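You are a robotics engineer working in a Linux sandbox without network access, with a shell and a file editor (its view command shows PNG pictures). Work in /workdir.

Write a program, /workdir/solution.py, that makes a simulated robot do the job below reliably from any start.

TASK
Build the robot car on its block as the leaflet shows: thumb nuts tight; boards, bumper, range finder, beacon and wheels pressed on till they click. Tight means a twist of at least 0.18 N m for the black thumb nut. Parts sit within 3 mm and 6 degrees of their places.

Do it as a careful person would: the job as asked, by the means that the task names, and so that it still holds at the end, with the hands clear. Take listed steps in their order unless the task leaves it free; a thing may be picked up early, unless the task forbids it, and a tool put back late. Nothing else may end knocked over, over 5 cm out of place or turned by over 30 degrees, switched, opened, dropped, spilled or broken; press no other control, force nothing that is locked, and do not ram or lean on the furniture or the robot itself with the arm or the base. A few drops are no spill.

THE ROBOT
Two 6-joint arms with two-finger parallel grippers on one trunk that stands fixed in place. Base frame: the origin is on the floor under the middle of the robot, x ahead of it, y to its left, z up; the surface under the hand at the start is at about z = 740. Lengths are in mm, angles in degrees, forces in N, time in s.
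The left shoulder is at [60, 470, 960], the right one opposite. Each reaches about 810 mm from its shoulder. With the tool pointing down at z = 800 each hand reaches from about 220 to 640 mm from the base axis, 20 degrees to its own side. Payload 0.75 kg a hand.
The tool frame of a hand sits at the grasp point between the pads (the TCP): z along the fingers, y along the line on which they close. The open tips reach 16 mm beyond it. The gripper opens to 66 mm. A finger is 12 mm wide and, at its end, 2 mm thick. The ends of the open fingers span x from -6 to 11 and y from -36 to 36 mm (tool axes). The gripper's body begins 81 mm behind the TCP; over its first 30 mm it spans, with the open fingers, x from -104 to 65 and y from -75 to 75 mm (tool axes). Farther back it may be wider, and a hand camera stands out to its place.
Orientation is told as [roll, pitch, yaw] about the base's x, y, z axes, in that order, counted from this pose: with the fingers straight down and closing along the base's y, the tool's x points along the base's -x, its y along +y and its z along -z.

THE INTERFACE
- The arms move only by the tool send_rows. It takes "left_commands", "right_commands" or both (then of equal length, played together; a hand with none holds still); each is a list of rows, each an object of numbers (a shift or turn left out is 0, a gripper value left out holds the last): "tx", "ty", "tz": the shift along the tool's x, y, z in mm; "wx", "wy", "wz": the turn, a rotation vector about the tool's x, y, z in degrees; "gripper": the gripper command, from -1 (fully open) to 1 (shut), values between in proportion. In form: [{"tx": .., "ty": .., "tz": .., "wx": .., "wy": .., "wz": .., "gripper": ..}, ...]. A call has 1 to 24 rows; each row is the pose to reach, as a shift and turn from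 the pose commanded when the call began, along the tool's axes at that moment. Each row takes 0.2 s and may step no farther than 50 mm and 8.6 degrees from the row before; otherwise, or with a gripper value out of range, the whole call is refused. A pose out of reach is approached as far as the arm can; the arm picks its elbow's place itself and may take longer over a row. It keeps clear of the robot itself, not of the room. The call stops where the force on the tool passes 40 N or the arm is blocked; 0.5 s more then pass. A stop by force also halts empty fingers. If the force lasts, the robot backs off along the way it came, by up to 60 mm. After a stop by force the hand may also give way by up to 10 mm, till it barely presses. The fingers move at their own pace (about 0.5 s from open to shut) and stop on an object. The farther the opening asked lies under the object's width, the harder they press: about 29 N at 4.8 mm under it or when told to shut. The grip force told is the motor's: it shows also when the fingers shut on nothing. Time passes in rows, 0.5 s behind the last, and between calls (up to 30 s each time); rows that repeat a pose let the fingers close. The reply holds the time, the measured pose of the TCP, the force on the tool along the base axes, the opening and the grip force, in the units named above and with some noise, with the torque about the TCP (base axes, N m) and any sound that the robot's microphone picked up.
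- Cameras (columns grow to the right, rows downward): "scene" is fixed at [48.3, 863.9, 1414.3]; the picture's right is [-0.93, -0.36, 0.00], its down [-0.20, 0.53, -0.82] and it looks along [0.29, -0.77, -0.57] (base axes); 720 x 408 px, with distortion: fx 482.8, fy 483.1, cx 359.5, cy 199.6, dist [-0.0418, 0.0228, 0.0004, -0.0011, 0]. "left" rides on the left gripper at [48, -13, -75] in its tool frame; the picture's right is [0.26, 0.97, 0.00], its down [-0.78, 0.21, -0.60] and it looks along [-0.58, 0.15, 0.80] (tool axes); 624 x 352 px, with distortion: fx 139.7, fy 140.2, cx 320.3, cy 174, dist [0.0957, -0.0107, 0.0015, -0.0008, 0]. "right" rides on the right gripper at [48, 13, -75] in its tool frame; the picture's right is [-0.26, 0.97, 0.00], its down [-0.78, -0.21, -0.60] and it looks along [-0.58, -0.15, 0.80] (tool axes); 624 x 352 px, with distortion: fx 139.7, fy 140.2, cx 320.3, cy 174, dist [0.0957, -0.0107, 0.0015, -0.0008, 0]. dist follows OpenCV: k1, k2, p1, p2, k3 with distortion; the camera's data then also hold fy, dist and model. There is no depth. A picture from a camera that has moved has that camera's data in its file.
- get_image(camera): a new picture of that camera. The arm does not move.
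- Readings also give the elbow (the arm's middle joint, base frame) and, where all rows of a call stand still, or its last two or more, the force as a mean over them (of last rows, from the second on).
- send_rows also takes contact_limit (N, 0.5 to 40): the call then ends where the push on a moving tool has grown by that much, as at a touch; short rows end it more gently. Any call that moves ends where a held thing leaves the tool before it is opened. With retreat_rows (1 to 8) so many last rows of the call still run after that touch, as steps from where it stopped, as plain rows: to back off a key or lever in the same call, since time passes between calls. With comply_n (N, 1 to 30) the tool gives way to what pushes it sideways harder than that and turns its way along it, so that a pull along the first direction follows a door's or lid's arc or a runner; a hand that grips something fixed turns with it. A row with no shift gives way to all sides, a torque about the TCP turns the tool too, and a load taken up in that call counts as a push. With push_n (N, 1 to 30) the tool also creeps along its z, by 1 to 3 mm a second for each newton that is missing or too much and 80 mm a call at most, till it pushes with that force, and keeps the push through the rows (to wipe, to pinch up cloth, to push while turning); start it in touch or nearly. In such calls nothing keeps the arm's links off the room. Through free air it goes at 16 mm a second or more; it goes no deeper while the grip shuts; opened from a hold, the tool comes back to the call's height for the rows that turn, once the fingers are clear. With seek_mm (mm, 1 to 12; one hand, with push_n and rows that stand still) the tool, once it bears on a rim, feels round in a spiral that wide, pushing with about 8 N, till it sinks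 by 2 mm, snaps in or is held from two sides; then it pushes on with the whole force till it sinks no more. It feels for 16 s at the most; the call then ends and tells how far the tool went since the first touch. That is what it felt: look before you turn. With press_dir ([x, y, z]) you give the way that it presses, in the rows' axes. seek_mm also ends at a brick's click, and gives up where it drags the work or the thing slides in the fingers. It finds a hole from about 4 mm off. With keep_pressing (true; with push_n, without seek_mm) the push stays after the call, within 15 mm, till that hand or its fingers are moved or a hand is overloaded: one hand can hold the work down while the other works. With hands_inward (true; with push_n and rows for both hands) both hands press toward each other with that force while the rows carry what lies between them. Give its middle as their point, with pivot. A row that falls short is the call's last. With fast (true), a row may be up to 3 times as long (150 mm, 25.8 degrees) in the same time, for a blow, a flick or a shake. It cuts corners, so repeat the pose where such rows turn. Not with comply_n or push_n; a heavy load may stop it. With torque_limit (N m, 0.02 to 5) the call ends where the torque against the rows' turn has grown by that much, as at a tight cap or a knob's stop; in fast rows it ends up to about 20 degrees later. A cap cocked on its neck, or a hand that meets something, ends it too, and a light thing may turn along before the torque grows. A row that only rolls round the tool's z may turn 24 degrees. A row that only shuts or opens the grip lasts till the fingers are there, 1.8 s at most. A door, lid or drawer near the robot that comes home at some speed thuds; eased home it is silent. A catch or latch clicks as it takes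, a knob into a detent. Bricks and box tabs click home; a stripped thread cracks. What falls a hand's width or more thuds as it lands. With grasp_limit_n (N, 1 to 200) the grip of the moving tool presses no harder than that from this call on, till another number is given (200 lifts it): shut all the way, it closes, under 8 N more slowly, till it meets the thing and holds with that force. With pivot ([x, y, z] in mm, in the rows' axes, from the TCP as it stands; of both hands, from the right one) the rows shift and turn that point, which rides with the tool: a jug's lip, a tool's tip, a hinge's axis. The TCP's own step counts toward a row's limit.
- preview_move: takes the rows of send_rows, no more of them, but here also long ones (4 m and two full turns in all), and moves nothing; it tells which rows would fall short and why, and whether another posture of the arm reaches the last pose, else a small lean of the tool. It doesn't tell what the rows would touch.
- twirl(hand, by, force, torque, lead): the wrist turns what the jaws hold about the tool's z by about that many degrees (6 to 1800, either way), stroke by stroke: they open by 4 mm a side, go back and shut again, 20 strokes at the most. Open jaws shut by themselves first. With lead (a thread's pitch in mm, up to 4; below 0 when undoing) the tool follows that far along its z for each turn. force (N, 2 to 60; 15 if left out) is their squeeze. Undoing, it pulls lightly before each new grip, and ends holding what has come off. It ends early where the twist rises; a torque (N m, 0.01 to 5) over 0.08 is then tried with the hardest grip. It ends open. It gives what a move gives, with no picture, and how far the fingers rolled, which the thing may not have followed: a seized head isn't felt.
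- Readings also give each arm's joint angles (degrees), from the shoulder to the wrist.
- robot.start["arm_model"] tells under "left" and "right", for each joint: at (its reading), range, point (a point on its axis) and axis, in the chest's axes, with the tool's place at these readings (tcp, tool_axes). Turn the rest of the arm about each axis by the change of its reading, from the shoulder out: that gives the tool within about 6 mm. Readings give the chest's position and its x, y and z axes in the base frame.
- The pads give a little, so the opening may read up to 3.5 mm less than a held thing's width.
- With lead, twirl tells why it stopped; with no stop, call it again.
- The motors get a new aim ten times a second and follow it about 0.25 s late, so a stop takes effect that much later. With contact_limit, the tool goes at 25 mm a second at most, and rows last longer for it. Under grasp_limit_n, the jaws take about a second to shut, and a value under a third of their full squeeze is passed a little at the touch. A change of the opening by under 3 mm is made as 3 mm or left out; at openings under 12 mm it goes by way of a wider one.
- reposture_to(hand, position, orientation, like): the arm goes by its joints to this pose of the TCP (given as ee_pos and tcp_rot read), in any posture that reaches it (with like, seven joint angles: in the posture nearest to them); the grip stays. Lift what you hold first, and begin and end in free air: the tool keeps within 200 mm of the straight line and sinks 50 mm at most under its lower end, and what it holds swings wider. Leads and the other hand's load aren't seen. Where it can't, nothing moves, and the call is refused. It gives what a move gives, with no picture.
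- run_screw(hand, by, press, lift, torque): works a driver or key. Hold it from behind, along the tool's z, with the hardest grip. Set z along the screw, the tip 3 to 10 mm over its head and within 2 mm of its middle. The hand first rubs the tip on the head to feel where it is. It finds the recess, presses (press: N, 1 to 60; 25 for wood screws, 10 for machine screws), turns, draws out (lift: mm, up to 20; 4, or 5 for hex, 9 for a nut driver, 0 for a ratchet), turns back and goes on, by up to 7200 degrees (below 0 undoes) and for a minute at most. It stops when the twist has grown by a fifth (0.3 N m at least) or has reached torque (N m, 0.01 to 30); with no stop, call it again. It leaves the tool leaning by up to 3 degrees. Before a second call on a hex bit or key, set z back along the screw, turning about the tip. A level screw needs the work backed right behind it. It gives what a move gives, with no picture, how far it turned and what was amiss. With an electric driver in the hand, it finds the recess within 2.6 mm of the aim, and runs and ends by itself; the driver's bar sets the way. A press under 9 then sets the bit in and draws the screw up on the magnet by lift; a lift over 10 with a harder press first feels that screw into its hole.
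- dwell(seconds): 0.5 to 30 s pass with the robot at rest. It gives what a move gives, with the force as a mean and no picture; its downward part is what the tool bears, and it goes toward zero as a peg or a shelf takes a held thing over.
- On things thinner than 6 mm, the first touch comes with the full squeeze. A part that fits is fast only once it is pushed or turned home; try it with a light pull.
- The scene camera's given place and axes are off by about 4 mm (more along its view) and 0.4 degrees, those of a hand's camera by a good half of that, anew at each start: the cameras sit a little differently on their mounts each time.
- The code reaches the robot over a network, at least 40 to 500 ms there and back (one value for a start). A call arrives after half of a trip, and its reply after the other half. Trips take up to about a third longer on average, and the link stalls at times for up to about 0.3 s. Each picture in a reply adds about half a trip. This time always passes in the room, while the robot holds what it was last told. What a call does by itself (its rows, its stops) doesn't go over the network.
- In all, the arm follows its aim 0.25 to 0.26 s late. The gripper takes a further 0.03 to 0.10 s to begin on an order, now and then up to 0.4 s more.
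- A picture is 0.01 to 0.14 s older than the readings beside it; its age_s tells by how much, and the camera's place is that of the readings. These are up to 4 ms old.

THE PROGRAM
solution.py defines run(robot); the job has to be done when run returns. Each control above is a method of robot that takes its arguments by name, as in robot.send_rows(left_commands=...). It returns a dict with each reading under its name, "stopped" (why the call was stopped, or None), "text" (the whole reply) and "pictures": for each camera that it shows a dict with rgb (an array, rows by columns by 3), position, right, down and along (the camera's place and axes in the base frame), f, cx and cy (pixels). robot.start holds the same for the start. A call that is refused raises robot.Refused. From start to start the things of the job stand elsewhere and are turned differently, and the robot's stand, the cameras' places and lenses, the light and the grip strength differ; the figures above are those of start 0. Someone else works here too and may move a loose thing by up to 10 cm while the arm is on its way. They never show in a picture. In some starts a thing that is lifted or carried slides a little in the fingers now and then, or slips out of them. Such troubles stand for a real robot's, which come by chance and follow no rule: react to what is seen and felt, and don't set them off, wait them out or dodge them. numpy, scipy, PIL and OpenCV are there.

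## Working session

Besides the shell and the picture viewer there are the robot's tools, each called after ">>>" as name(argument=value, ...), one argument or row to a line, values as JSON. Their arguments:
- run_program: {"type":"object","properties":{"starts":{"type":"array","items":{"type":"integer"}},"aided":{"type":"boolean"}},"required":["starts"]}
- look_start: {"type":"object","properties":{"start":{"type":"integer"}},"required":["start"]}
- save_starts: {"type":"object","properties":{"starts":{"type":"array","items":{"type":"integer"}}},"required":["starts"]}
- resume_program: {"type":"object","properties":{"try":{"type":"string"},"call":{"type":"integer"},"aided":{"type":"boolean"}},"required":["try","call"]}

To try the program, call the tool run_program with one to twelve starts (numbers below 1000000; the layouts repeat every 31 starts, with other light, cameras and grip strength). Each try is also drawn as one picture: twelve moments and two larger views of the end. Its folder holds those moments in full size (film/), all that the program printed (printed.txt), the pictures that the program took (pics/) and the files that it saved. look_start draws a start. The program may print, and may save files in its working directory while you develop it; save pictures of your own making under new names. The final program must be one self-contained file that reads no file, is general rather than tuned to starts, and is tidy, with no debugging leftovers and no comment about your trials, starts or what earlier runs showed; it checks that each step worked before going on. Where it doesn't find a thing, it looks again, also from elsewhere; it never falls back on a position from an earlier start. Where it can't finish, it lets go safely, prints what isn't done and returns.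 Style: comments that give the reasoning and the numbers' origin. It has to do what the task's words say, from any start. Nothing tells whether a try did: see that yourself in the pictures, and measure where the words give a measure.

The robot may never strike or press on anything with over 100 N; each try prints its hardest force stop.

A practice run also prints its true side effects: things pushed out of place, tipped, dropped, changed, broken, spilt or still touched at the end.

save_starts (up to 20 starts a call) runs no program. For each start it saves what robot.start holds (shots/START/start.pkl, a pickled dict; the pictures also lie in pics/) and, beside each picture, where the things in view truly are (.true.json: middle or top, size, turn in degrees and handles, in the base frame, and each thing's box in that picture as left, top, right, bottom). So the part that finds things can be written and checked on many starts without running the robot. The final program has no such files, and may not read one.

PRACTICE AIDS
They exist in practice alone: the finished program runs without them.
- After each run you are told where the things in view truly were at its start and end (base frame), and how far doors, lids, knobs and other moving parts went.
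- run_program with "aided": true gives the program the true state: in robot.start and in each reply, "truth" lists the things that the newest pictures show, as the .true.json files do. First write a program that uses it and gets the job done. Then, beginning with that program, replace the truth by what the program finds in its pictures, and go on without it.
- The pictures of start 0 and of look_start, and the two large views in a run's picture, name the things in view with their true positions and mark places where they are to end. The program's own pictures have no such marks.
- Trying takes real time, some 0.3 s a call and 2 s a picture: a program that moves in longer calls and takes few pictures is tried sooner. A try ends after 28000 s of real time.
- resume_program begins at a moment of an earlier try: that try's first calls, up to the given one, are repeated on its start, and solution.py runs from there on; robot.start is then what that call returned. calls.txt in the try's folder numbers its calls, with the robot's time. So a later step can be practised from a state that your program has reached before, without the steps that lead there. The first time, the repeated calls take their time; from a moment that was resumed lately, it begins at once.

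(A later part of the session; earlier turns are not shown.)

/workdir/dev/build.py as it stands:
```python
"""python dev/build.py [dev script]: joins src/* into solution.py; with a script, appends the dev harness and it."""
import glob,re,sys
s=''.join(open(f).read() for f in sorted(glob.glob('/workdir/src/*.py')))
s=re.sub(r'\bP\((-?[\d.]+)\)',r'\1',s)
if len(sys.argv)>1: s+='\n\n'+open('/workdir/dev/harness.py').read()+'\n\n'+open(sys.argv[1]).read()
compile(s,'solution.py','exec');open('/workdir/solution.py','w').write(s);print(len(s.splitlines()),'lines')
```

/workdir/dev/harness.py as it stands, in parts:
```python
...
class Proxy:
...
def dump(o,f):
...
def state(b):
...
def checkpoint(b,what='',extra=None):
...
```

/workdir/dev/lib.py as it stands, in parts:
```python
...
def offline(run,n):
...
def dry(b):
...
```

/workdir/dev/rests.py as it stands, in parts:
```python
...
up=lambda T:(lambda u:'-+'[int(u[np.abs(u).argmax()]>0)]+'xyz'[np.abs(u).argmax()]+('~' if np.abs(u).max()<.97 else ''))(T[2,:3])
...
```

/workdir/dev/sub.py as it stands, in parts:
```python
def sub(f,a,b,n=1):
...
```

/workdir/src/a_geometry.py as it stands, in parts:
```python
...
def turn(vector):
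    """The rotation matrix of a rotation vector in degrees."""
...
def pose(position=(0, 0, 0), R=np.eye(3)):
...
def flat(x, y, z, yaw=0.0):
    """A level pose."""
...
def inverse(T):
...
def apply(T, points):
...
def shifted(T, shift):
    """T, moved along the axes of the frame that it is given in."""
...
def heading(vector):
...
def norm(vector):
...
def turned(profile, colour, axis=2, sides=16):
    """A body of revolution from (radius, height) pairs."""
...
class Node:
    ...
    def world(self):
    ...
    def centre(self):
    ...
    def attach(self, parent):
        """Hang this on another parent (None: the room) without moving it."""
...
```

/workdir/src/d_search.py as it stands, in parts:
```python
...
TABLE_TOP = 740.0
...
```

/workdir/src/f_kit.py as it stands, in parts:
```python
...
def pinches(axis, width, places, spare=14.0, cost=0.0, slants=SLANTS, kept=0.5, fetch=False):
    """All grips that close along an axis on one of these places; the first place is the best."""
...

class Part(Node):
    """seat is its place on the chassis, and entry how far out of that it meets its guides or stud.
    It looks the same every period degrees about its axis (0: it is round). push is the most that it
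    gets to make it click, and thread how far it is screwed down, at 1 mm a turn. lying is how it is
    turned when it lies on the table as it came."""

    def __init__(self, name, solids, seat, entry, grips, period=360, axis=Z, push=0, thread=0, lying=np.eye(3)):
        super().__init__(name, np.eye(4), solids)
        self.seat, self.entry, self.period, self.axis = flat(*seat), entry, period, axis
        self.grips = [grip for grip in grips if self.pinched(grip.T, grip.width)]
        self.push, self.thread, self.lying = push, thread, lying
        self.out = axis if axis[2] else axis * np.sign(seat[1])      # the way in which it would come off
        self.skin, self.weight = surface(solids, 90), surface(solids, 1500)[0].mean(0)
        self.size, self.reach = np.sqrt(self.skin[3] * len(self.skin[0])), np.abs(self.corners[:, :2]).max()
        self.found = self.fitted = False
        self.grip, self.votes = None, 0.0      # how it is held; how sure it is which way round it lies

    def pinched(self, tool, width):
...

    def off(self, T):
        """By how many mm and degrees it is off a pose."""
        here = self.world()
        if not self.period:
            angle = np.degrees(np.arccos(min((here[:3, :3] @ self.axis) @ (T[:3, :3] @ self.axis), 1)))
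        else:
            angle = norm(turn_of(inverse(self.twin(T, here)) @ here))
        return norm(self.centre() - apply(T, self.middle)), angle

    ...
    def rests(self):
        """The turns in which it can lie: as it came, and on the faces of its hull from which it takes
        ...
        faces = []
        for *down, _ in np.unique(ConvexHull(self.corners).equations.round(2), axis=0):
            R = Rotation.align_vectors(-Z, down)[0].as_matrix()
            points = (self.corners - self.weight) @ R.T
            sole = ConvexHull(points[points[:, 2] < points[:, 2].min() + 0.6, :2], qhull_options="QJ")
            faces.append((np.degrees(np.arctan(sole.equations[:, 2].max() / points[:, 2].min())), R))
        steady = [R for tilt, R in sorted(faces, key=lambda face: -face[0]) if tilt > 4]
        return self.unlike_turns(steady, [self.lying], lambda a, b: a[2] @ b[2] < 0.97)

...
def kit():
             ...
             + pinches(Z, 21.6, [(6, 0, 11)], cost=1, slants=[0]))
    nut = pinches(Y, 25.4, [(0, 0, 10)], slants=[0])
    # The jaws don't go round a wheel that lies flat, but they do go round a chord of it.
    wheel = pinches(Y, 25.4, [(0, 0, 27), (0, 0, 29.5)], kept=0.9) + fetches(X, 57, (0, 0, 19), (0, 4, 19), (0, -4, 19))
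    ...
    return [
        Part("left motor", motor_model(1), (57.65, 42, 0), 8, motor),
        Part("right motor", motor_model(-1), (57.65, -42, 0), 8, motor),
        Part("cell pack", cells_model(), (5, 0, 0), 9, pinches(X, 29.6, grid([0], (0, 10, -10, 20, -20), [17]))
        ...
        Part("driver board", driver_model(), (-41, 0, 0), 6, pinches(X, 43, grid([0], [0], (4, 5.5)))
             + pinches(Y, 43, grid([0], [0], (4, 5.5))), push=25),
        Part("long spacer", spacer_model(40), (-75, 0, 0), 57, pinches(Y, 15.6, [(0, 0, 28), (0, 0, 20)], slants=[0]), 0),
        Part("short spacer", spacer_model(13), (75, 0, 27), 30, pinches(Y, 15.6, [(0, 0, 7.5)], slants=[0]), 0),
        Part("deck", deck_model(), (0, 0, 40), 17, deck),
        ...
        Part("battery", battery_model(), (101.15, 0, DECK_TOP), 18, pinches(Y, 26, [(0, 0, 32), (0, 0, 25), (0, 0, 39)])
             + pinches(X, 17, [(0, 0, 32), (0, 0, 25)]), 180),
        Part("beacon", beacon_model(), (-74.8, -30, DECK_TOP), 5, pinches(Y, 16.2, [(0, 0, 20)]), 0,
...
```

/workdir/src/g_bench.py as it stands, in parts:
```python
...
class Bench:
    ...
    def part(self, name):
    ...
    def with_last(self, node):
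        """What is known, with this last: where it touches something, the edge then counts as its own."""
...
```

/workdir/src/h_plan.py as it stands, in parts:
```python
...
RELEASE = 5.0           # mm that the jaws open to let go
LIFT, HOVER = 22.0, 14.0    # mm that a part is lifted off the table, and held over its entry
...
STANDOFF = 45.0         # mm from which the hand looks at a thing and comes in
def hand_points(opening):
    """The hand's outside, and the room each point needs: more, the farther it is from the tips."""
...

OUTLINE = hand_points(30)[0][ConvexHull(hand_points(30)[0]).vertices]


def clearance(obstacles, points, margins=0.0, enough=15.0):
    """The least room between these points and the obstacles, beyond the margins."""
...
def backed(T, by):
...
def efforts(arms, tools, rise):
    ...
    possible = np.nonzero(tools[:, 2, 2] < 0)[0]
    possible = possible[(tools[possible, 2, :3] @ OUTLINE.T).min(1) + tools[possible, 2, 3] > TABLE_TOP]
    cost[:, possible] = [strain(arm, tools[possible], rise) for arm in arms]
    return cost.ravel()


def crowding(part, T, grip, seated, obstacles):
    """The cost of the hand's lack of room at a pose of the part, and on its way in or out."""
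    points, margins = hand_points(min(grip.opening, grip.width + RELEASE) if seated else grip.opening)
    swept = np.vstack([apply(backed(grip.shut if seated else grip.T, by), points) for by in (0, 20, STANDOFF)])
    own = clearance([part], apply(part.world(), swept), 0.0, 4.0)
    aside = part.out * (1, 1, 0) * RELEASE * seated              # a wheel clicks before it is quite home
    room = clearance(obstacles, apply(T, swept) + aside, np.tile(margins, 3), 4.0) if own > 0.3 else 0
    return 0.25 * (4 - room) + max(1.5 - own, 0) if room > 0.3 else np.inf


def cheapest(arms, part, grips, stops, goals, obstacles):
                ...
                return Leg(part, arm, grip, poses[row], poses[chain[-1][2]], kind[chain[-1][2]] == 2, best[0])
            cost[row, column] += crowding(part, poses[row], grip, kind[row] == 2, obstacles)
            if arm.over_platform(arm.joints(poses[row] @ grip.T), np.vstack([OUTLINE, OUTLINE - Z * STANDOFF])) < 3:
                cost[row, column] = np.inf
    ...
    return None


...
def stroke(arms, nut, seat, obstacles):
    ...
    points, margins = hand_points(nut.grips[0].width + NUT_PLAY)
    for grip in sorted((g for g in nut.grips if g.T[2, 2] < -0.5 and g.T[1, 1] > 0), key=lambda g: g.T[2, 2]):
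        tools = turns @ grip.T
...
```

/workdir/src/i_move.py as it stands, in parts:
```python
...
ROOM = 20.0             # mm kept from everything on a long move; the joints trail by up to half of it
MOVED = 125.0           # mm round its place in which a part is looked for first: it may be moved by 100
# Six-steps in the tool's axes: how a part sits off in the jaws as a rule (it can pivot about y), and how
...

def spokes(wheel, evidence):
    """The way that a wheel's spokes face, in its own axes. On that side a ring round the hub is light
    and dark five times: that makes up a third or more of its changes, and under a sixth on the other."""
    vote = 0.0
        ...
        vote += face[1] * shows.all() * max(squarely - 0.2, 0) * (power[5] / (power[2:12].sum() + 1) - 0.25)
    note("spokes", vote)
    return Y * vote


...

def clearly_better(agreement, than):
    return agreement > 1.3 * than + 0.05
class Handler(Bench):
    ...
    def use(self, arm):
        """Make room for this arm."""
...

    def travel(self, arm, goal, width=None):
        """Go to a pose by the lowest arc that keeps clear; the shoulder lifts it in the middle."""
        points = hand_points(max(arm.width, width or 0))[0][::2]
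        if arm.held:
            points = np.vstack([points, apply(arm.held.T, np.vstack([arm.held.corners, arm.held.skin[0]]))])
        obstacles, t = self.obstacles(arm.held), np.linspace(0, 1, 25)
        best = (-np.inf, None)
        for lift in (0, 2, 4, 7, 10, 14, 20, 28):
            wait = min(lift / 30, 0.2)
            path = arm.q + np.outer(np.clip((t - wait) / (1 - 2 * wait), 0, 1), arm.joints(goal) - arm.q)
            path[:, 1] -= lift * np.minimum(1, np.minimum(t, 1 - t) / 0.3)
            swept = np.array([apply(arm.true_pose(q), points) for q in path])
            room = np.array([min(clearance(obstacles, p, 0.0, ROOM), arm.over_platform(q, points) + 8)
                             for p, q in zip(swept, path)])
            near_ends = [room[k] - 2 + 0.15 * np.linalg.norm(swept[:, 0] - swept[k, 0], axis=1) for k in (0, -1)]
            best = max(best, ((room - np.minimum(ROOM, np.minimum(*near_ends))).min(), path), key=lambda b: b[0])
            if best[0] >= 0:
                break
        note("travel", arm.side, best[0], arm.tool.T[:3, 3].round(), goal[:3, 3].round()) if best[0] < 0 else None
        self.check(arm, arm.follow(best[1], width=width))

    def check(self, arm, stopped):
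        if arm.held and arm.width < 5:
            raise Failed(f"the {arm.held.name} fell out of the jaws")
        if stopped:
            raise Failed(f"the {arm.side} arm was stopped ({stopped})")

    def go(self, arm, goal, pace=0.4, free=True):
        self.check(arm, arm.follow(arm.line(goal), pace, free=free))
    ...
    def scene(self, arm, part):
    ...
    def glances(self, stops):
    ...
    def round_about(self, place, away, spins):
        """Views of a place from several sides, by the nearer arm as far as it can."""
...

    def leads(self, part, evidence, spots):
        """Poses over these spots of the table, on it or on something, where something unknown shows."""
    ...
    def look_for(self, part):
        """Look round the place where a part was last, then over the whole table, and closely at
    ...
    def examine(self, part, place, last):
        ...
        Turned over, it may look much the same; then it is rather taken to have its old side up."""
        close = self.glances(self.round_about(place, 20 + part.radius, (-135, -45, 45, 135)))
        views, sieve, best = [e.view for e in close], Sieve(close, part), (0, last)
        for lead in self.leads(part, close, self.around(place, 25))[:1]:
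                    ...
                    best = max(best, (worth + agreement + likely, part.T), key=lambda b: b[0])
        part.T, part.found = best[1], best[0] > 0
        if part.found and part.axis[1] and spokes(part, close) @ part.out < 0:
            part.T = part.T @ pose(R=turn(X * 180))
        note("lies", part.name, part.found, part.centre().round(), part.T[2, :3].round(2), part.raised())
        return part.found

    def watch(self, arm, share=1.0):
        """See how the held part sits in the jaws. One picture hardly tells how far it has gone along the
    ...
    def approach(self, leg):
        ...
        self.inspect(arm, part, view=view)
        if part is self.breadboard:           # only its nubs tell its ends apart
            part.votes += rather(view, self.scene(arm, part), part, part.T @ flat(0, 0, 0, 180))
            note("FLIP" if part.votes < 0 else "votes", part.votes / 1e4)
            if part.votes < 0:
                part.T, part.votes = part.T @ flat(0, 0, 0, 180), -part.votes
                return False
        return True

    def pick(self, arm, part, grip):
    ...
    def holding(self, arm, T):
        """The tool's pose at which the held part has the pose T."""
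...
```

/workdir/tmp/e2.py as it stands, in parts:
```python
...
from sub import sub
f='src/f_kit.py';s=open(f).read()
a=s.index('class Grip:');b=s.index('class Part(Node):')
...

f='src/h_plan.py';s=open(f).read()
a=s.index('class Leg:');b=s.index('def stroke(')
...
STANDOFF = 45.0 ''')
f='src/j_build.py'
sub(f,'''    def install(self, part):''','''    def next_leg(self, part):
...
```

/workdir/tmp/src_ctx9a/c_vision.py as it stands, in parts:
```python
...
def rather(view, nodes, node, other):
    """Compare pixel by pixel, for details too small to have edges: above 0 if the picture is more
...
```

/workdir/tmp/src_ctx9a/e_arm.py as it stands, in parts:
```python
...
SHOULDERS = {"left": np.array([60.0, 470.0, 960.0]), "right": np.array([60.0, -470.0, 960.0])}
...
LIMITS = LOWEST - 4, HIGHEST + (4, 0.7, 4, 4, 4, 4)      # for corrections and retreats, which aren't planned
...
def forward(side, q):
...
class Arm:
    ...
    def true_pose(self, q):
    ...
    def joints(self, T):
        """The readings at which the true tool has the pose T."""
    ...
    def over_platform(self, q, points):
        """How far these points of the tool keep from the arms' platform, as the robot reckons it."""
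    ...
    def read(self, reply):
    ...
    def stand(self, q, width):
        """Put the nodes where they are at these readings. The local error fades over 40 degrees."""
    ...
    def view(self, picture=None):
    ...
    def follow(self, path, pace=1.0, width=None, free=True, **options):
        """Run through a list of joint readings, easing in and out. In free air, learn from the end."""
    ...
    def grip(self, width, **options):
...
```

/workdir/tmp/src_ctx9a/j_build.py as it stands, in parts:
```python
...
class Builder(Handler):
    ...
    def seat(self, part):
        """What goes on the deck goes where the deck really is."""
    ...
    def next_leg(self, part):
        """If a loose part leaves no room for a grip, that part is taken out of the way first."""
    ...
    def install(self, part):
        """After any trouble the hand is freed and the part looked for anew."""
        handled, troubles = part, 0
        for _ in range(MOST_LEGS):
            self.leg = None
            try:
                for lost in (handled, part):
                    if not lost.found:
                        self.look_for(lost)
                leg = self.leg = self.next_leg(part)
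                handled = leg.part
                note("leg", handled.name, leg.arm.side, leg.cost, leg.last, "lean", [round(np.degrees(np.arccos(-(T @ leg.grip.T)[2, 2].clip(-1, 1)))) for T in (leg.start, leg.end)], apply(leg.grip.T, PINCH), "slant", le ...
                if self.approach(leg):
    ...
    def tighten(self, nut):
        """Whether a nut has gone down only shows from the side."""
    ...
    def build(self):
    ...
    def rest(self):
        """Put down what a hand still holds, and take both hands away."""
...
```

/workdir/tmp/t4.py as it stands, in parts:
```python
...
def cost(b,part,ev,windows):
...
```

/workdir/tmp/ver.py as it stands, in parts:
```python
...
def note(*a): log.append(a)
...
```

View /workdir/tmp/a.png

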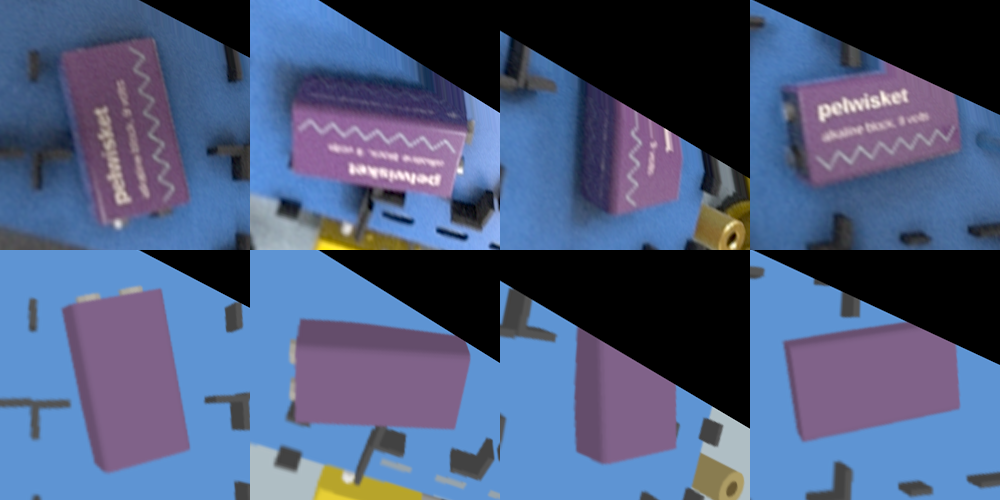

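```bash
cd /workdir; cp -r src tmp/src_ctx10a; cat > tmp/e1.py <<'E'
exec(open('/workdir/dev/sub.py').read())
f='src/f_kit.py'
sub(f,'''    turned when it lies on the table as it came."""

    def __init__(self, name, solids, seat, entry, grips, period=360, axis=Z, push=0, thread=0, lying=np.eye(3)):''','''    turned when it lies on the table as it came. After the half turn alike, only details tell it from
    itself; a reversible part is the same either way up."""

    def __init__(self, name, solids, seat, entry, grips, period=360, axis=Z, push=0, thread=0, lying=np.eye(3),
                 alike=None, reversible=False):''')
sub(f,'''        self.push, self.thread, self.lying = push, thread, lying
''','''        self.push, self.thread, self.lying, self.alike, self.reversible = push, thread, lying, alike, reversible
''')
sub(f,'''        self.grip, self.votes = None, 0.0      # how it is held; how sure it is which way round it lies
''','''        self.grip = None
        # How sure it is that it doesn't lie turned by alike. The kit isn't laid out upside down.
        self.votes = np.inf if alike is not None and alike[2, 2] < 0 else 0.0
''')
sub(f,'''            R = Rotation.align_vectors(-Z, down)[0].as_matrix()
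            points =''','''            R = Rotation.align_vectors(-Z, down)[0].as_matrix()
            points =''')
sub(f,'''        steady = [R for tilt, R in sorted(faces, key=lambda face: -face[0]) if tilt > 4]
''','''        steady = [self.levelled(pose(R=R))[:3, :3] for tilt, R in sorted(faces, key=lambda face: -face[0]) if tilt > 4]
''')
sub(f,'''    def off(self, T):''','''    def levelled(self, T):
        """The same pose, told so that the grips suit it: they close along the y of a round part."""
        if self.reversible and T[2, 2] < -0.5:
            T = T @ overturn(self.low[2] + self.high[2])
        return T @ flat(0, 0, 0, heading(T[2, :3])) if self.axis[2] and not self.period else T

    def off(self, T):''')
sub(f,'''class Part(Node):''','''def overturn(height):
    return pose(Z * height, turn(X * 180))


class Part(Node):''')
sub(f,'''    nut = pinches(Y, 25.4, [(0, 0, 10)], slants=[0])
''','''    nut = pinches(Y, 25.4, [(0, 0, 10)], slants=[0]) + pinches(Y, 25.4, [(0, 0, 7.5)], cost=1, slants=[0], fetch=True)
''')
sub(f,'''(57.65, 42, 0), 8, motor),''','''(57.65, 42, 0), 8, motor, alike=overturn(21.6)),''')
sub(f,'''(57.65, -42, 0), 8, motor),''','''(57.65, -42, 0), 8, motor, alike=overturn(21.6)),''')
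sub(f,'''(0, 0, 20)], slants=[0]), 0),''','''(0, 0, 20)], slants=[0]), 0,
             reversible=True),''')
sub(f,'''[(0, 0, 7.5)], slants=[0]), 0),''','''[(0, 0, 7.5)], slants=[0]), 0,
             reversible=True),''')
sub(f,'''             push=25),
        Part("battery"''','''             push=25, alike=flat(0, 0, 0, 180)),
        Part("battery"''')
sub(f,'''(0, 0, 25)]), 180),''','''(0, 0, 25)]), 180, alike=overturn(46.1)),''')
f='src/h_plan.py'
sub(f,'''if g.T[2, 2] < -0.5 and g.T[1, 1] > 0)''','''if g.T[2, 2] < -0.5 and g.T[1, 1] > 0 and not g.fetch)''')
sub(f,'''OUTLINE = hand_points(30)[0][ConvexHull(hand_points(30)[0]).vertices]
''','''OUTLINE, OUTLINE_MARGINS = (points[ConvexHull(hand_points(30)[0]).vertices] for points in hand_points(30))
''')
sub(f,'''    possible = possible[(tools[possible, 2, :3] @ OUTLINE.T).min(1) + tools[possible, 2, 3] > TABLE_TOP]
''','''    lowest = (tools[possible, 2, :3] @ OUTLINE.T - OUTLINE_MARGINS).min(1) + tools[possible, 2, 3]
    possible = possible[lowest > TABLE_TOP]
''')
sub(f,'''def crowding(part, T, grip, seated, obstacles):
    """The cost of the hand's lack of room at a pose of the part, and on its way in or out."""
    points, margins = hand_points(min(grip.opening, grip.width + RELEASE) if seated else grip.opening)
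    swept = np.vstack([apply(backed(grip.shut if seated else grip.T, by), points) for by in (0, 20, STANDOFF)])
    own = clearance([part], apply(part.world(), swept), 0.0, 4.0)
    aside = part.out * (1, 1, 0) * RELEASE * seated              # a wheel clicks before it is quite home
    room = clearance(obstacles, apply(T, swept) + aside, np.tile(margins, 3), 4.0) if own > 0.3 else 0
    return 0.25 * (4 - room) + max(1.5 - own, 0) if room > 0.3 else np.inf
''','''def sweep(grip, seated):
    """The points that the hand passes on its way in or out, in the part's frame, and the room they need."""
    points, margins = hand_points(min(grip.opening, grip.width + RELEASE) if seated else grip.opening)
    tools = [backed(grip.shut if seated else grip.T, by) for by in (0, 20, STANDOFF)]
    return np.vstack([apply(tool, points) for tool in tools]), np.tile(margins, len(tools))


def grazing(part, grip, seated):
    """The cost of the hand's lack of room at the part itself."""
    room = clearance([part], apply(part.world(), sweep(grip, seated)[0]), 0.0, 4.0)
    return max(1.5 - room, 0) if room > 0.3 else np.inf


def crowding(part, T, grip, seated, obstacles):
    """The cost of the hand's lack of room among other things, at a pose of the part."""
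    swept, margins = sweep(grip, seated)
    aside = part.out * (1, 1, 0) * RELEASE * seated              # a wheel clicks before it is quite home
    room = clearance(obstacles, apply(T, swept) + aside, margins, 4.0)
    return 0.25 * (4 - room) if room > 0.3 else np.inf
''')
sub(f,'''            cost[row, column] += crowding(part, poses[row], grip, kind[row] == 2, obstacles)
''','''            seated = kind[row] == 2
            if (grip, seated) not in checked:
                cost[np.ix_((kind == 2) == seated, columns % len(grips) == columns[column] % len(grips))] += (
                    grazing(part, grip, seated))
            cost[row, column] += crowding(part, poses[row], grip, seated, obstacles)
            checked.add((grip, seated))
''')
f='src/i_move.py'
sub(f,'''        """Go to a pose by the lowest arc that keeps clear; the shoulder lifts it in the middle."""''','''        """Go to a pose by the lowest arc that keeps clear; the shoulder lifts it at one end or at both."""''')
sub(f,'''        best = (-np.inf, None)
        for lift in (0, 2, 4, 7, 10, 14, 20, 28):
            wait = min(lift / 30, 0.2)
            path = arm.q + np.outer(np.clip((t - wait) / (1 - 2 * wait), 0, 1), arm.joints(goal) - arm.q)
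            path[:, 1] -= lift * np.minimum(1, np.minimum(t, 1 - t) / 0.3)
''','''        ends, best = np.array([arm.tool.T[:3, 3], goal[:3, 3]]), (-np.inf, None)
        per_degree = np.radians(np.linalg.norm((ends - SHOULDERS[arm.side])[:, :2], axis=1))
        for rise in (0, 20, 40, 60, 80, 100, 125, 150, 180, 220, 280):
            lifts = np.clip(ends[:, 2].min() + rise - ends[:, 2], rise / 10, 28 * per_degree) / per_degree
            waits = np.minimum(lifts / 20, 0.2)
            path = arm.q + np.outer(np.interp(t, (waits[0], 1 - waits[1]), (0, 1)), arm.joints(goal) - arm.q)
            path[:, 1] -= np.interp(t, (0, 0.3, 0.7, 1), (0, *lifts, 0))
''')
sub(f,'''        part.T, part.found = best[1], best[0] > 0
        if part.found and part.axis[1] and spokes(part, close) @ part.out < 0:
            part.T = part.T @ pose(R=turn(X * 180))
''','''        part.T, part.found = part.levelled(best[1]), best[0] > 0
        if part.found:
            self.tell_ends(part, views, self.with_last(part))
''')
sub(f,'''    def watch(self, arm''','''    def tell_ends(self, part, views, nodes):
        """Weigh the details that tell a part from itself half turned. Returns whether it was taken rightly."""
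        if part.alike is not None and part.votes < np.inf:
            part.votes += sum(rather(view, nodes, part, part.T @ part.alike) for view in views)
            note("FLIP" if part.votes < 0 else "votes", part.votes / 1e4)
        if part.votes < 0:
            part.T, part.votes = part.T @ part.alike, -part.votes
            return False
        return True

    def face_out(self, wheel):
        """Look at both sides of a wheel, and tell its pose so that its spokes will face outward."""
        close = self.glances(self.round_about(wheel.centre(), 20 + wheel.radius, (-135, -45, 45, 135)))
        if spokes(wheel, close) @ wheel.out < 0:
            wheel.T = wheel.T @ overturn(0)

    def watch(self, arm''')
sub(f,'''        if part is self.breadboard:           # only its nubs tell its ends apart
            part.votes += rather(view, self.scene(arm, part), part, part.T @ flat(0, 0, 0, 180))
            note("FLIP" if part.votes < 0 else "votes", part.votes / 1e4)
            if part.votes < 0:
                part.T, part.votes = part.T @ flat(0, 0, 0, 180), -part.votes
                return False
        return True
''','''        return self.tell_ends(part, [view], self.scene(arm, part))
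''')
sub(f,'''            self.tell_ends(part, views, self.with_last(part))
''','''            self.tell_ends(part, views, self.with_last(part))
        if part.found and part.axis[1]:
            face_out(part, close)
''')
sub(f,'''    def face_out(self, wheel):
        """Look at both sides of a wheel, and tell its pose so that its spokes will face outward."""
        close = self.glances(self.round_about(wheel.centre(), 20 + wheel.radius, (-135, -45, 45, 135)))
        if spokes(wheel, close) @ wheel.out < 0:
            wheel.T = wheel.T @ overturn(0)

''','')
sub(f,'''def spokes(wheel, evidence):
    """The way that a wheel's spokes face, in its own axes. On that side a ring round the hub is light
    and dark five times: that makes up a third or more of its changes, and under a sixth on the other."""''','''def face_out(wheel, evidence):
    """Tell a wheel's pose so that its spokes will face outward. On their side a ring round the hub is
    light and dark five times: that makes up a third or more of its changes, and under a sixth on the other."""''')
sub(f,'''    note("spokes", vote)
    return Y * vote
''','''    note("spokes", vote * wheel.out[1])
    if vote * wheel.out[1] < 0:
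        wheel.T = wheel.T @ overturn(0)
''')
sub(f,'''        close = self.glances(self.round_about(place, 20 + part.radius, (-135, -45, 45, 135)))
        views,''','''        close = self.close_looks(part, place)
        views,''')
sub(f,'''    def leads(self, part, evidence, spots):''','''    def close_looks(self, part, place):
        return self.glances(self.round_about(place, 20 + part.radius, (-135, -45, 45, 135)))

    def leads(self, part, evidence, spots):''')
f='src/j_build.py'
sub(f,'''        handled, troubles = part, 0
''','''        handled, troubles = part, 0
        if part.axis[1] and part.found:
            face_out(part, self.close_looks(part, part.centre()))
''')
E
python tmp/e1.py; (timeout 3000 python dev/rests.py 049_start10 spacer "front nut" > tmp/r2.txt 2>&1 &) ; python tmp/t8.py 2 7 11 12 2>&1 | grep -v ^examine
```

```text
FLIP -32.63
lies battery True [530. -40. 790.] [-0.99 -0.06 -0.15] 37.85
2 battery          4.7s [8, 8, 120, 119, 117, 132, 125, 180] True [-3. -2. -2.] [-0.99 -0.06 -0.15] 37.9 
lies long spacer True [591.  35. 748.] [ 1.  0. -0.] -0.08
7 long spacer      4.0s [5, 4, 17, 78, 55, 103, 102, 173] True [-1.  0.  1.] [ 1.  0. -0.] -0.1 
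FLIP -1375.67
lies right motor True [571. -82. 802.] [ 0.04 -0.    1.  ] 51.46
11 right motor      6.0s [181, 189, 188, 8, 146, 141, 158, 170] True [-2.  0.  0.] [ 0.04 -0.    1.  ] 51.5 
votes 541.50
lies left motor True [521.  45. 750.] [0. 0. 1.] -0.35
12 left motor       5.1s [120, 121, 9, 108, 147, 20, 142, 149] True [-2.  1. -1.] [0. 0. 1.] -0.4 
```

```bash
cd /workdir; cat > tmp/e1.py <<'E'
exec(open('/workdir/dev/sub.py').read())
f='src/j_build.py'
sub(f,'''        if part.axis[1] and part.found:
            face_out(part, self.close_looks(part, part.centre()))
''','')
sub(f,'''                        self.look_for(lost)
''','''                        self.look_for(lost)
                if part.axis[1] and not part.votes:
                    face_out(part, self.close_looks(part, part.centre()))
''')
f='src/i_move.py'
sub(f,'''        wheel.T = wheel.T @ overturn(0)
''','''        wheel.T = wheel.T @ overturn(0)
    wheel.votes = np.inf
''')
E
python tmp/e1.py; cat > tmp/tr.py <<'E'
"travel heights offline"
exec(open('/workdir/dev/lib.py').read())
if len(sys.argv)>2:
    src=open('/workdir/tmp/src_ctx10a/i_move.py').read();G=dict(globals());exec(src,G);Builder.travel=G['Handler'].travel
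run=sys.argv[1];b=dry(offline(run,min(int(f.split('cp')[-1][:-4]) for f in glob.glob(f'/workdir/runs/{run}*/cp*.pkl'))));o=[]
for a in b.arms: a.learn_lag=lambda w:None;a.lag=a.lag*0
for p in b.parts:
    for k in range(5):
        l=b.next_leg(p);q=l.part;a=l.arm;q.T=l.start;b.use(a);b.travel(a,backed(q.T@l.grip.T,STANDOFF),l.grip.opening)
        a.stand(a.joints(shifted(q.T@l.grip.T,Z*LIFT)),l.grip.width);a.aim=a.q.copy();q.T,q.parent,a.held=inverse(l.grip.shut),a.tool,q;b.sent.clear()
        b.travel(a,b.holding(a,shifted(l.end,q.out*(q.entry+HOVER) if l.last else Z*LIFT)))
        z=[apply(a.true_pose(x)@q.T,q.corners)[:,2].min()-TABLE_TOP for x in b.sent[-1][2]];o.append(f'{q.name[:9]} {max(z):.0f}/{z[-1]:.0f}')
        a.held=None;q.parent=None;q.T=l.end;a.stand(a.joints(backed(l.end@l.grip.shut,STANDOFF)),l.grip.width+5);a.aim=a.q.copy()
        if l.last: break
    p.T=b.seat(p);p.fitted=True;p.attach(b.chassis)
print(run,' | '.join(o))
E
python tmp/tr.py 049_start11 old; python tmp/tr.py 049_start11; cat tmp/r2.txt | cut -c1-220
```

```text
049_start11 left moto 78/66 | right mot 74/66 | cell pack 134/67 | motor cla 137/115 | bumper 39/22 | bumper 67/63 | driver bo 189/64 | long spac 162/115 | short spa 345/22 | short spa 169/115 | deck 131/115 | front nut 165/115 | rear nut 165/115 | controlle 159/107 | breadboar 81/22 | breadboar 180/107 | battery 139/22 | battery 190/120 | beacon 23/22 | beacon 153/107 | range fin 130/22 | range fin 111/107 | left whee 22/22 | right whe 22/22
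travel left -1.40 [558.  47. 783.] [298. -27. 783.]
049_start11 left moto 88/66 | right mot 86/66 | cell pack 104/67 | motor cla 156/115 | bumper 43/22 | bumper 85/63 | driver bo 249/64 | long spac 166/115 | short spa 184/22 | short spa 157/115 | deck 160/115 | front nut 155/115 | rear nut 177/115 | controlle 170/107 | breadboar 60/22 | breadboar 150/107 | battery 153/22 | battery 213/120 | beacon 23/22 | beacon 191/107 | range fin 93/22 | range fin 160/107 | left whee 22/22 | right whe 22/22
long spacer +z 1s (550,76) l30/30 | (598,19) l42/42 | (398,27) r12/12
long spacer +x 4s (596,77) l27/24+x r30/60 | (581,32) l27/24+x l36/54 | (407,62) l6/6+x l42/48
short spacer +z 2s (344,-53) r30/30 | (309,-13) r30/30 | (336,-86) r30/30
short spacer +x 6s (290,-123) r0/0+x r42/48 | (336,-68) r0/0+x r42/48 | (610,-164) r18/18+x r42/48
front nut +z 0s (641,-152) r30/30 | (571,-148) r18/18 | (548,-154) r18/18
front nut -z 17s (664,-58) NONE | (613,-151) r24/24-z l36/54+x r54/36 | (457,-137) r36/54+x l43/48
front nut +x 3s (364,-55) r6/6+x l42/48 | (437,-136) r38/60 | (599,-150) r24/0+x r42/48
front nut +z~ 1s (534,-137) r14/54 | (434,-142) r1/42 | (431,-161) r23/24
```

```bash
cd /workdir; cat > tmp/e1.py <<'E'
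import re
f='/workdir/src/i_move.py';s=open(f).read()
a=s.index('    def travel(');b=s.index('    def check(')
s=s[:a]+'''    def travel(self, arm, goal, width=None):
        """Go to a pose by the lowest arc that keeps clear, or else by the one that comes nearest to that."""
        points, obstacles = hand_points(max(arm.width, width or 0))[0][::2], self.obstacles(arm.held)
        if arm.held:
            points = np.vstack([points, apply(arm.held.T, np.vstack([arm.held.corners, arm.held.skin[0]]))])

        def spare(q, ends=()):
            """The room beyond what is wanted; near the ends that is little more than there is."""
            T = arm.true_pose(q)
            room = min(clearance(obstacles, apply(T, points), 0.0, ROOM), arm.over_platform(q, points) + 8)
            return room - min([ROOM] + [ROOM + has - 2 + 0.15 * norm(T[:3, 3] - place) for place, has in ends])

        ends = [(T[:3, 3], spare(arm.joints(T))) for T in (arm.tool.T, goal)]
        best, order = (-np.inf, None), list(range(ARC_STEPS))
        for path in arcs(arm, goal):
            least = np.inf
            for k in order:
                if (least := min(least, spare(path[k], ends))) <= best[0]:
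                    order.sort(key=lambda other: abs(other - k))      # the next arc may well fail there too
                    break
            else:
                best = (least, path)
            if best[0] >= 0:
                break
        note("travel", arm.side, best[0], arm.tool.T[:3, 3].round(), goal[:3, 3].round()) if best[0] < 0 else None
        self.check(arm, arm.follow(best[1], width=width))

'''+s[b:]
s=s.replace('''def clearly_better''','''def arcs(arm, goal):
    """Paths on which the joints turn evenly, with the shoulder lifting at one end or both; the lowest first."""
    t, paths = np.linspace(0, 1, ARC_STEPS), []
    tools = [arm.true_pose(q)[:3, 3] for q in np.linspace(arm.q, arm.joints(goal), ARC_STEPS)]
    heights, levers = np.array(tools)[:, 2], np.linalg.norm((tools - SHOULDERS[arm.side])[:, :2], axis=1)
    for first, last in itertools.product((0, 2, 4, 6, 9, 12, 16, 21, 28), repeat=2):
        waits = np.minimum((first / 20, last / 20), 0.25)
        share, lift = np.interp(t, (waits[0], 1 - waits[1]), (0, 1)), np.interp(t, (0, 0.3, 0.7, 1), (0, first, last, 0))
        rise = np.interp(share, t, heights) + np.radians(lift) * np.interp(share, t, levers)
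        paths.append((rise.max() + rise.mean(), arm.q + np.outer(share, arm.joints(goal) - arm.q) - np.outer(lift, np.eye(6)[1])))
    return [path for _, path in sorted(paths, key=lambda p: p[0])]


def clearly_better''')
s=s.replace('''MOVED = 125.0''','''ARC_STEPS = 25          # poses at which that is checked
MOVED = 125.0''')
open(f,'w').write(s)
E
python tmp/e1.py; time python tmp/tr.py 049_start11 old >/dev/null; time python tmp/tr.py 049_start11
```

```text
049_start11 left moto 79/66 | right mot 75/66 | cell pack 100/67 | motor cla 121/115 | bumper 39/22 | bumper 69/63 | driver bo 208/64 | long spac 139/115 | short spa 338/22 | short spa 144/115 | deck 138/115 | front nut 140/115 | rear nut 142/115 | controlle 134/107 | breadboar 95/22 | breadboar 139/107 | battery 145/22 | battery 202/120 | beacon 23/22 | beacon 140/107 | range fin 94/22 | range fin 112/107 | left whee 22/22 | right whe 22/22
real	0m31.831s
user	0m34.071s
sys	0m0.112s

real	0m35.763s
user	0m37.806s
sys	0m0.108s
```

```bash
cd /workdir; cat > tmp/e1.py <<'E'
exec(open('/workdir/dev/sub.py').read())
f='src/i_move.py'
sub(f,'''        for path in arcs(arm, goal):
            least = np.inf
            for k in order:
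                if (least := min(least, spare(path[k], ends))) <= best[0]:
                    order.sort(key=lambda other: abs(other - k))      # the next arc may well fail there too
                    break
            else:
                best = (least, path)
            if best[0] >= 0:
                break
        note("travel", arm.side, best[0], arm.tool.T[:3, 3].round(), goal[:3, 3].round()) if best[0] < 0 else None
''','''        for height, path in arcs(arm, goal):
            worth = most = -height / 60                 # a millimetre of room is worth 60 of height
            for k in order:
                if worth <= best[0]:
                    break
                worth = min(worth, most + spare(path[k], ends))
            order.sort(key=lambda other: abs(other - k))      # the next arc may well fail there too
            best = max(best, (worth, path), key=lambda b: b[0])
        note("travel", arm.side, min(spare(q, ends) for q in best[1]), arm.tool.T[:3, 3].round(), goal[:3, 3].round()) if min(spare(q, ends) for q in best[1]) < -1 else None
''')
sub(f,'''one end or both; the lowest first."""''','''one end or both, and their heights."""''')
sub(f,'''(rise.max() + rise.mean(), arm.q''','''(0.8 * rise.max() + 0.2 * rise.mean(), arm.q''')
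sub(f,'''    return [path for _, path in sorted(paths, key=lambda p: p[0])]''','''    return sorted(paths, key=lambda p: p[0])''')
sub(f,'''by the lowest arc that keeps clear, or else by the one that comes nearest to that."""''','''by a low arc that keeps clear."""''')
E
python tmp/e1.py;  (python tmp/tr.py 049_start6 &  python tmp/tr.py 049_start11; wait)
```

```text
travel left -4.16 [508. 209. 783.] [281.  40. 783.]
travel left -2.40 [558.  47. 783.] [298. -27. 783.]
travel left -1.52 [578. 398. 781.] [518.  47. 822.]
049_start11 left moto 79/66 | right mot 74/66 | cell pack 100/67 | motor cla 121/115 | bumper 39/22 | bumper 69/63 | driver bo 208/64 | long spac 139/115 | short spa 125/22 | short spa 144/115 | deck 138/115 | front nut 140/115 | rear nut 142/115 | controlle 134/107 | breadboar 55/22 | breadboar 139/107 | battery 145/22 | battery 203/120 | beacon 23/22 | beacon 140/107 | range fin 94/22 | range fin 112/107 | left whee 22/22 | right whe 22/22
049_start6 left moto 76/66 | right mot 81/66 | cell pack 134/67 | motor cla 69/22 | motor cla 181/115 | bumper 150/22 | bumper 114/63 | driver bo 93/64 | long spac 141/115 | short spa 86/22 | short spa 146/115 | deck 57/22 | deck 140/115 | front nut 162/115 | rear nut 143/115 | controlle 52/22 | controlle 137/107 | breadboar 22/22 | breadboar 134/107 | battery 154/120 | beacon 137/107 | range fin 62/22 | range fin 113/107 | left whee 22/22 | right whe 40/22
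```

```bash
cd /workdir; cat > tmp/e1.py <<'E'
f='/workdir/src/i_move.py';s=open(f).read()
a=s.index('        def spare(q');b=s.index('    def check(')
s=s[:a]+'''        def room(q):
            return min(clearance(obstacles, apply(arm.true_pose(q), points), 0.0, ROOM), arm.over_platform(q, points) + 8)

        def lack(q):
            """The share of the room that is missing; near the ends little more is wanted than they have."""
            wanted = min([ROOM] + [has - 2 + 0.15 * norm(arm.true_pose(q)[:3, 3] - place) for place, has in ends])
            return (wanted - room(q)) / (max(wanted, 0) + 4)

        ends = [(T[:3, 3], room(arm.joints(T))) for T in (arm.tool.T, goal)]
        best, order = (np.inf, None), list(range(ARC_STEPS))
        for height, path in arcs(arm, goal):
            cost = height / 1200                # a tenth of the room is worth 120 mm of height
            for k in order:
                if (cost := max(cost, height / 1200 + lack(path[k]))) >= best[0]:
                    order.sort(key=lambda other: abs(other - k))      # the next arc may well fail there too
                    break
            best = min(best, (cost, path), key=lambda b: b[0])
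        note("travel", arm.side, max(map(lack, best[1])), room(max(best[1], key=lack)), arm.tool.T[:3, 3].round(), goal[:3, 3].round()) if max(map(lack, best[1])) > 0.07 else None
        self.check(arm, arm.follow(best[1], width=width))

'''+s[b:]
open(f,'w').write(s)
E
python tmp/e1.py;  (time python tmp/tr.py 049_start10 &  python tmp/tr.py 049_start11; wait)
```

```text
travel right 0.25 14.10 [ 363. -155.  785.] [584. -55. 878.]
049_start10 left moto 105/22 | left moto 182/66 | right mot 74/66 | cell pack 84/67 | motor cla 167/115 | bumper 129/22 | bumper 162/63 | driver bo 211/64 | long spac 142/115 | short spa 144/115 | deck 138/115 | front nut 258/115 | rear nut 189/115 | controlle 134/107 | breadboar 143/22 | breadboar 131/107 | battery 22/22 | battery 196/120 | beacon 142/107 | range fin 135/22 | range fin 132/107 | left whee 22/22 | right whe 23/23
049_start11 left moto 79/66 | right mot 74/66 | cell pack 100/67 | motor cla 121/115 | bumper 39/22 | bumper 69/63 | driver bo 208/64 | long spac 139/115 | short spa 338/22 | short spa 144/115 | deck 138/115 | front nut 140/115 | rear nut 142/115 | controlle 134/107 | breadboar 55/22 | breadboar 139/107 | battery 145/22 | battery 203/120 | beacon 23/22 | beacon 140/107 | range fin 94/22 | range fin 112/107 | left whee 22/22 | right whe 22/22
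real	0m40.323s
user	0m40.096s
sys	0m0.080s
```

```bash
cd /workdir; cat > tmp/e1.py <<'E'
f='/workdir/src/i_move.py';s=open(f).read()
a=s.index('def arcs(');b=s.index('def clearly_better')
s=s[:a]+'''def arcs(arm, goal):
    """Paths on which the joints turn evenly, raised at one end or both, with their heights; the lowest first."""
    t, paths = np.linspace(0, 1, ARC_STEPS), []
    direct = np.linspace(arm.q, arm.joints(goal), ARC_STEPS)
    heights, raised = (np.array([forward(arm.side, q)[2, 3] for q in direct + RAISE * by]) for by in (0, 10))
    for first, last in itertools.product((0, 3, 6, 9, 12, 16, 21, 27, 35), repeat=2):
        waits = np.minimum((first / 25, last / 25), 0.25)
        share, lift = np.interp(t, (waits[0], 1 - waits[1]), (0, 1)), np.interp(t, (0, 0.3, 0.7, 1), (0, first, last, 0))
        rise = np.interp(share, t, heights) + lift / 10 * np.interp(share, t, raised - heights)
        path = arm.q + np.outer(share, direct[-1] - arm.q) + np.outer(lift, RAISE)
        paths.append((0.8 * rise.max() + 0.2 * rise.mean(), np.clip(path, *LIMITS)))
    return sorted(paths, key=lambda p: p[0])


'''+s[b:]
s=s.replace('''MOVED = 125.0''','''RAISE = np.array([0, -1, 0.5, 0, 0, 0])     # so much elbow with the shoulder takes a low hand straight up
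MOVED = 125.0''')
open(f,'w').write(s)
E
python tmp/e1.py;  (time python tmp/tr.py 049_start10 &  python tmp/tr.py 049_start11; wait)
```

```text
travel right 0.17 10.06 [259.  24. 781.] [468. -49. 823.]
travel left 0.09 12.70 [290. 202. 776.] [462. -53. 818.]
049_start10 left moto 106/22 | left moto 175/66 | right mot 76/66 | cell pack 88/67 | motor cla 145/115 | bumper 89/22 | bumper 128/63 | driver bo 200/64 | long spac 144/115 | short spa 149/115 | deck 145/115 | front nut 219/115 | rear nut 145/115 | controlle 141/107 | breadboar 139/22 | breadboar 136/107 | battery 22/22 | battery 181/120 | beacon 153/107 | range fin 121/22 | range fin 115/107 | left whee 22/22 | right whe 23/23
049_start11 left moto 80/66 | right mot 76/66 | cell pack 108/67 | motor cla 124/115 | bumper 41/22 | bumper 71/63 | driver bo 123/64 | long spac 145/115 | short spa 131/22 | short spa 149/115 | deck 144/115 | front nut 144/115 | rear nut 145/115 | controlle 143/107 | breadboar 39/22 | breadboar 135/107 | battery 131/22 | battery 180/120 | beacon 23/22 | beacon 136/107 | range fin 64/22 | range fin 115/107 | left whee 22/22 | right whe 22/22
real	0m40.505s
user	0m40.050s
sys	0m0.060s
```

```bash
cd /workdir; cat > tmp/inject.py <<'E'
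RNG=np.random.default_rng(int(time.time()));DROPPED=set();ONLY=None
_travel=Handler.travel
def travel(b,arm,goal,width=None):
    p=arm.held
    if p and p.name not in DROPPED and (ONLY is None or any(n in p.name for n in ONLY)) and (b.leg.last or RNG.uniform()<.5):
        DROPPED.add(p.name);follow=arm.follow;u=RNG.uniform(.05,1)
        def cut(path,**k):
            del arm.follow;follow(path[:max(2,int(u*len(path)))]);note('DROP',p.name,u,p.centre().round(),'over table',p.raised())
            arm.grip(min(arm.width+8,66));arm.grip(0);return 'lost'
        arm.follow=cut
    return _travel(b,arm,goal,width)
Handler.travel=travel
_glances=Handler.glances
def glances(b,stops):
    o=[]
    for s in stops:
        o+=_glances(b,[s]);pickle.dump(dict(state(b),side=s[0].side,part='',image=o[-1].view.image.astype(np.float16)),open(f'gl{s[0].robot.n}.pkl','wb'))
    return o
Handler.glances=glances
def go_on(b):
    for part in b.parts:
        if part.fitted: continue
        try:
            b.install(part)
            if part.thread: b.tighten(part)
        except Failed as e:
            note('GAVE UP',part.name,e);print('GAVE UP',part.name,e)
            if any(n in part.name for n in('spacer','deck','clamp')): break
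        checkpoint(b,part.name)
    b.rest()
def run(robot):
    b=Builder(Proxy(robot));b.assemble=lambda:go_on(b);b.build()
E
python dev/build.py tmp/inject.py; cat dev/s.sh dev/n.sh
```

```text
2579 lines
#!/bin/bash
# summary of the runs with this prefix (default: newest)
p=${1:-$(ls /workdir/runs | tail -1 | cut -c1-3)}
for d in /workdir/runs/${p}*; do echo "== $(basename $d) $(grep checkpoint $d/notes.txt | tail -1)"; grep -E "TROUBLE|FAILED|DONE|SLID|^room|^travel|^twists|FLIP" $d/notes.txt | cut -c1-140
awk '/^peck/{n++} /^placed/{printf "%s:%d ", substr($2,1,5), n; n=0} END{print ""}' $d/notes.txt; done
#!/bin/bash
# notes of the newest (or given) run
d=$(ls -d /workdir/runs/${1}* | tail -1); cut -c1-${2:-170} $d/notes.txt; tail -5 $d/printed.txt 2>/dev/null | cut -c1-200
```

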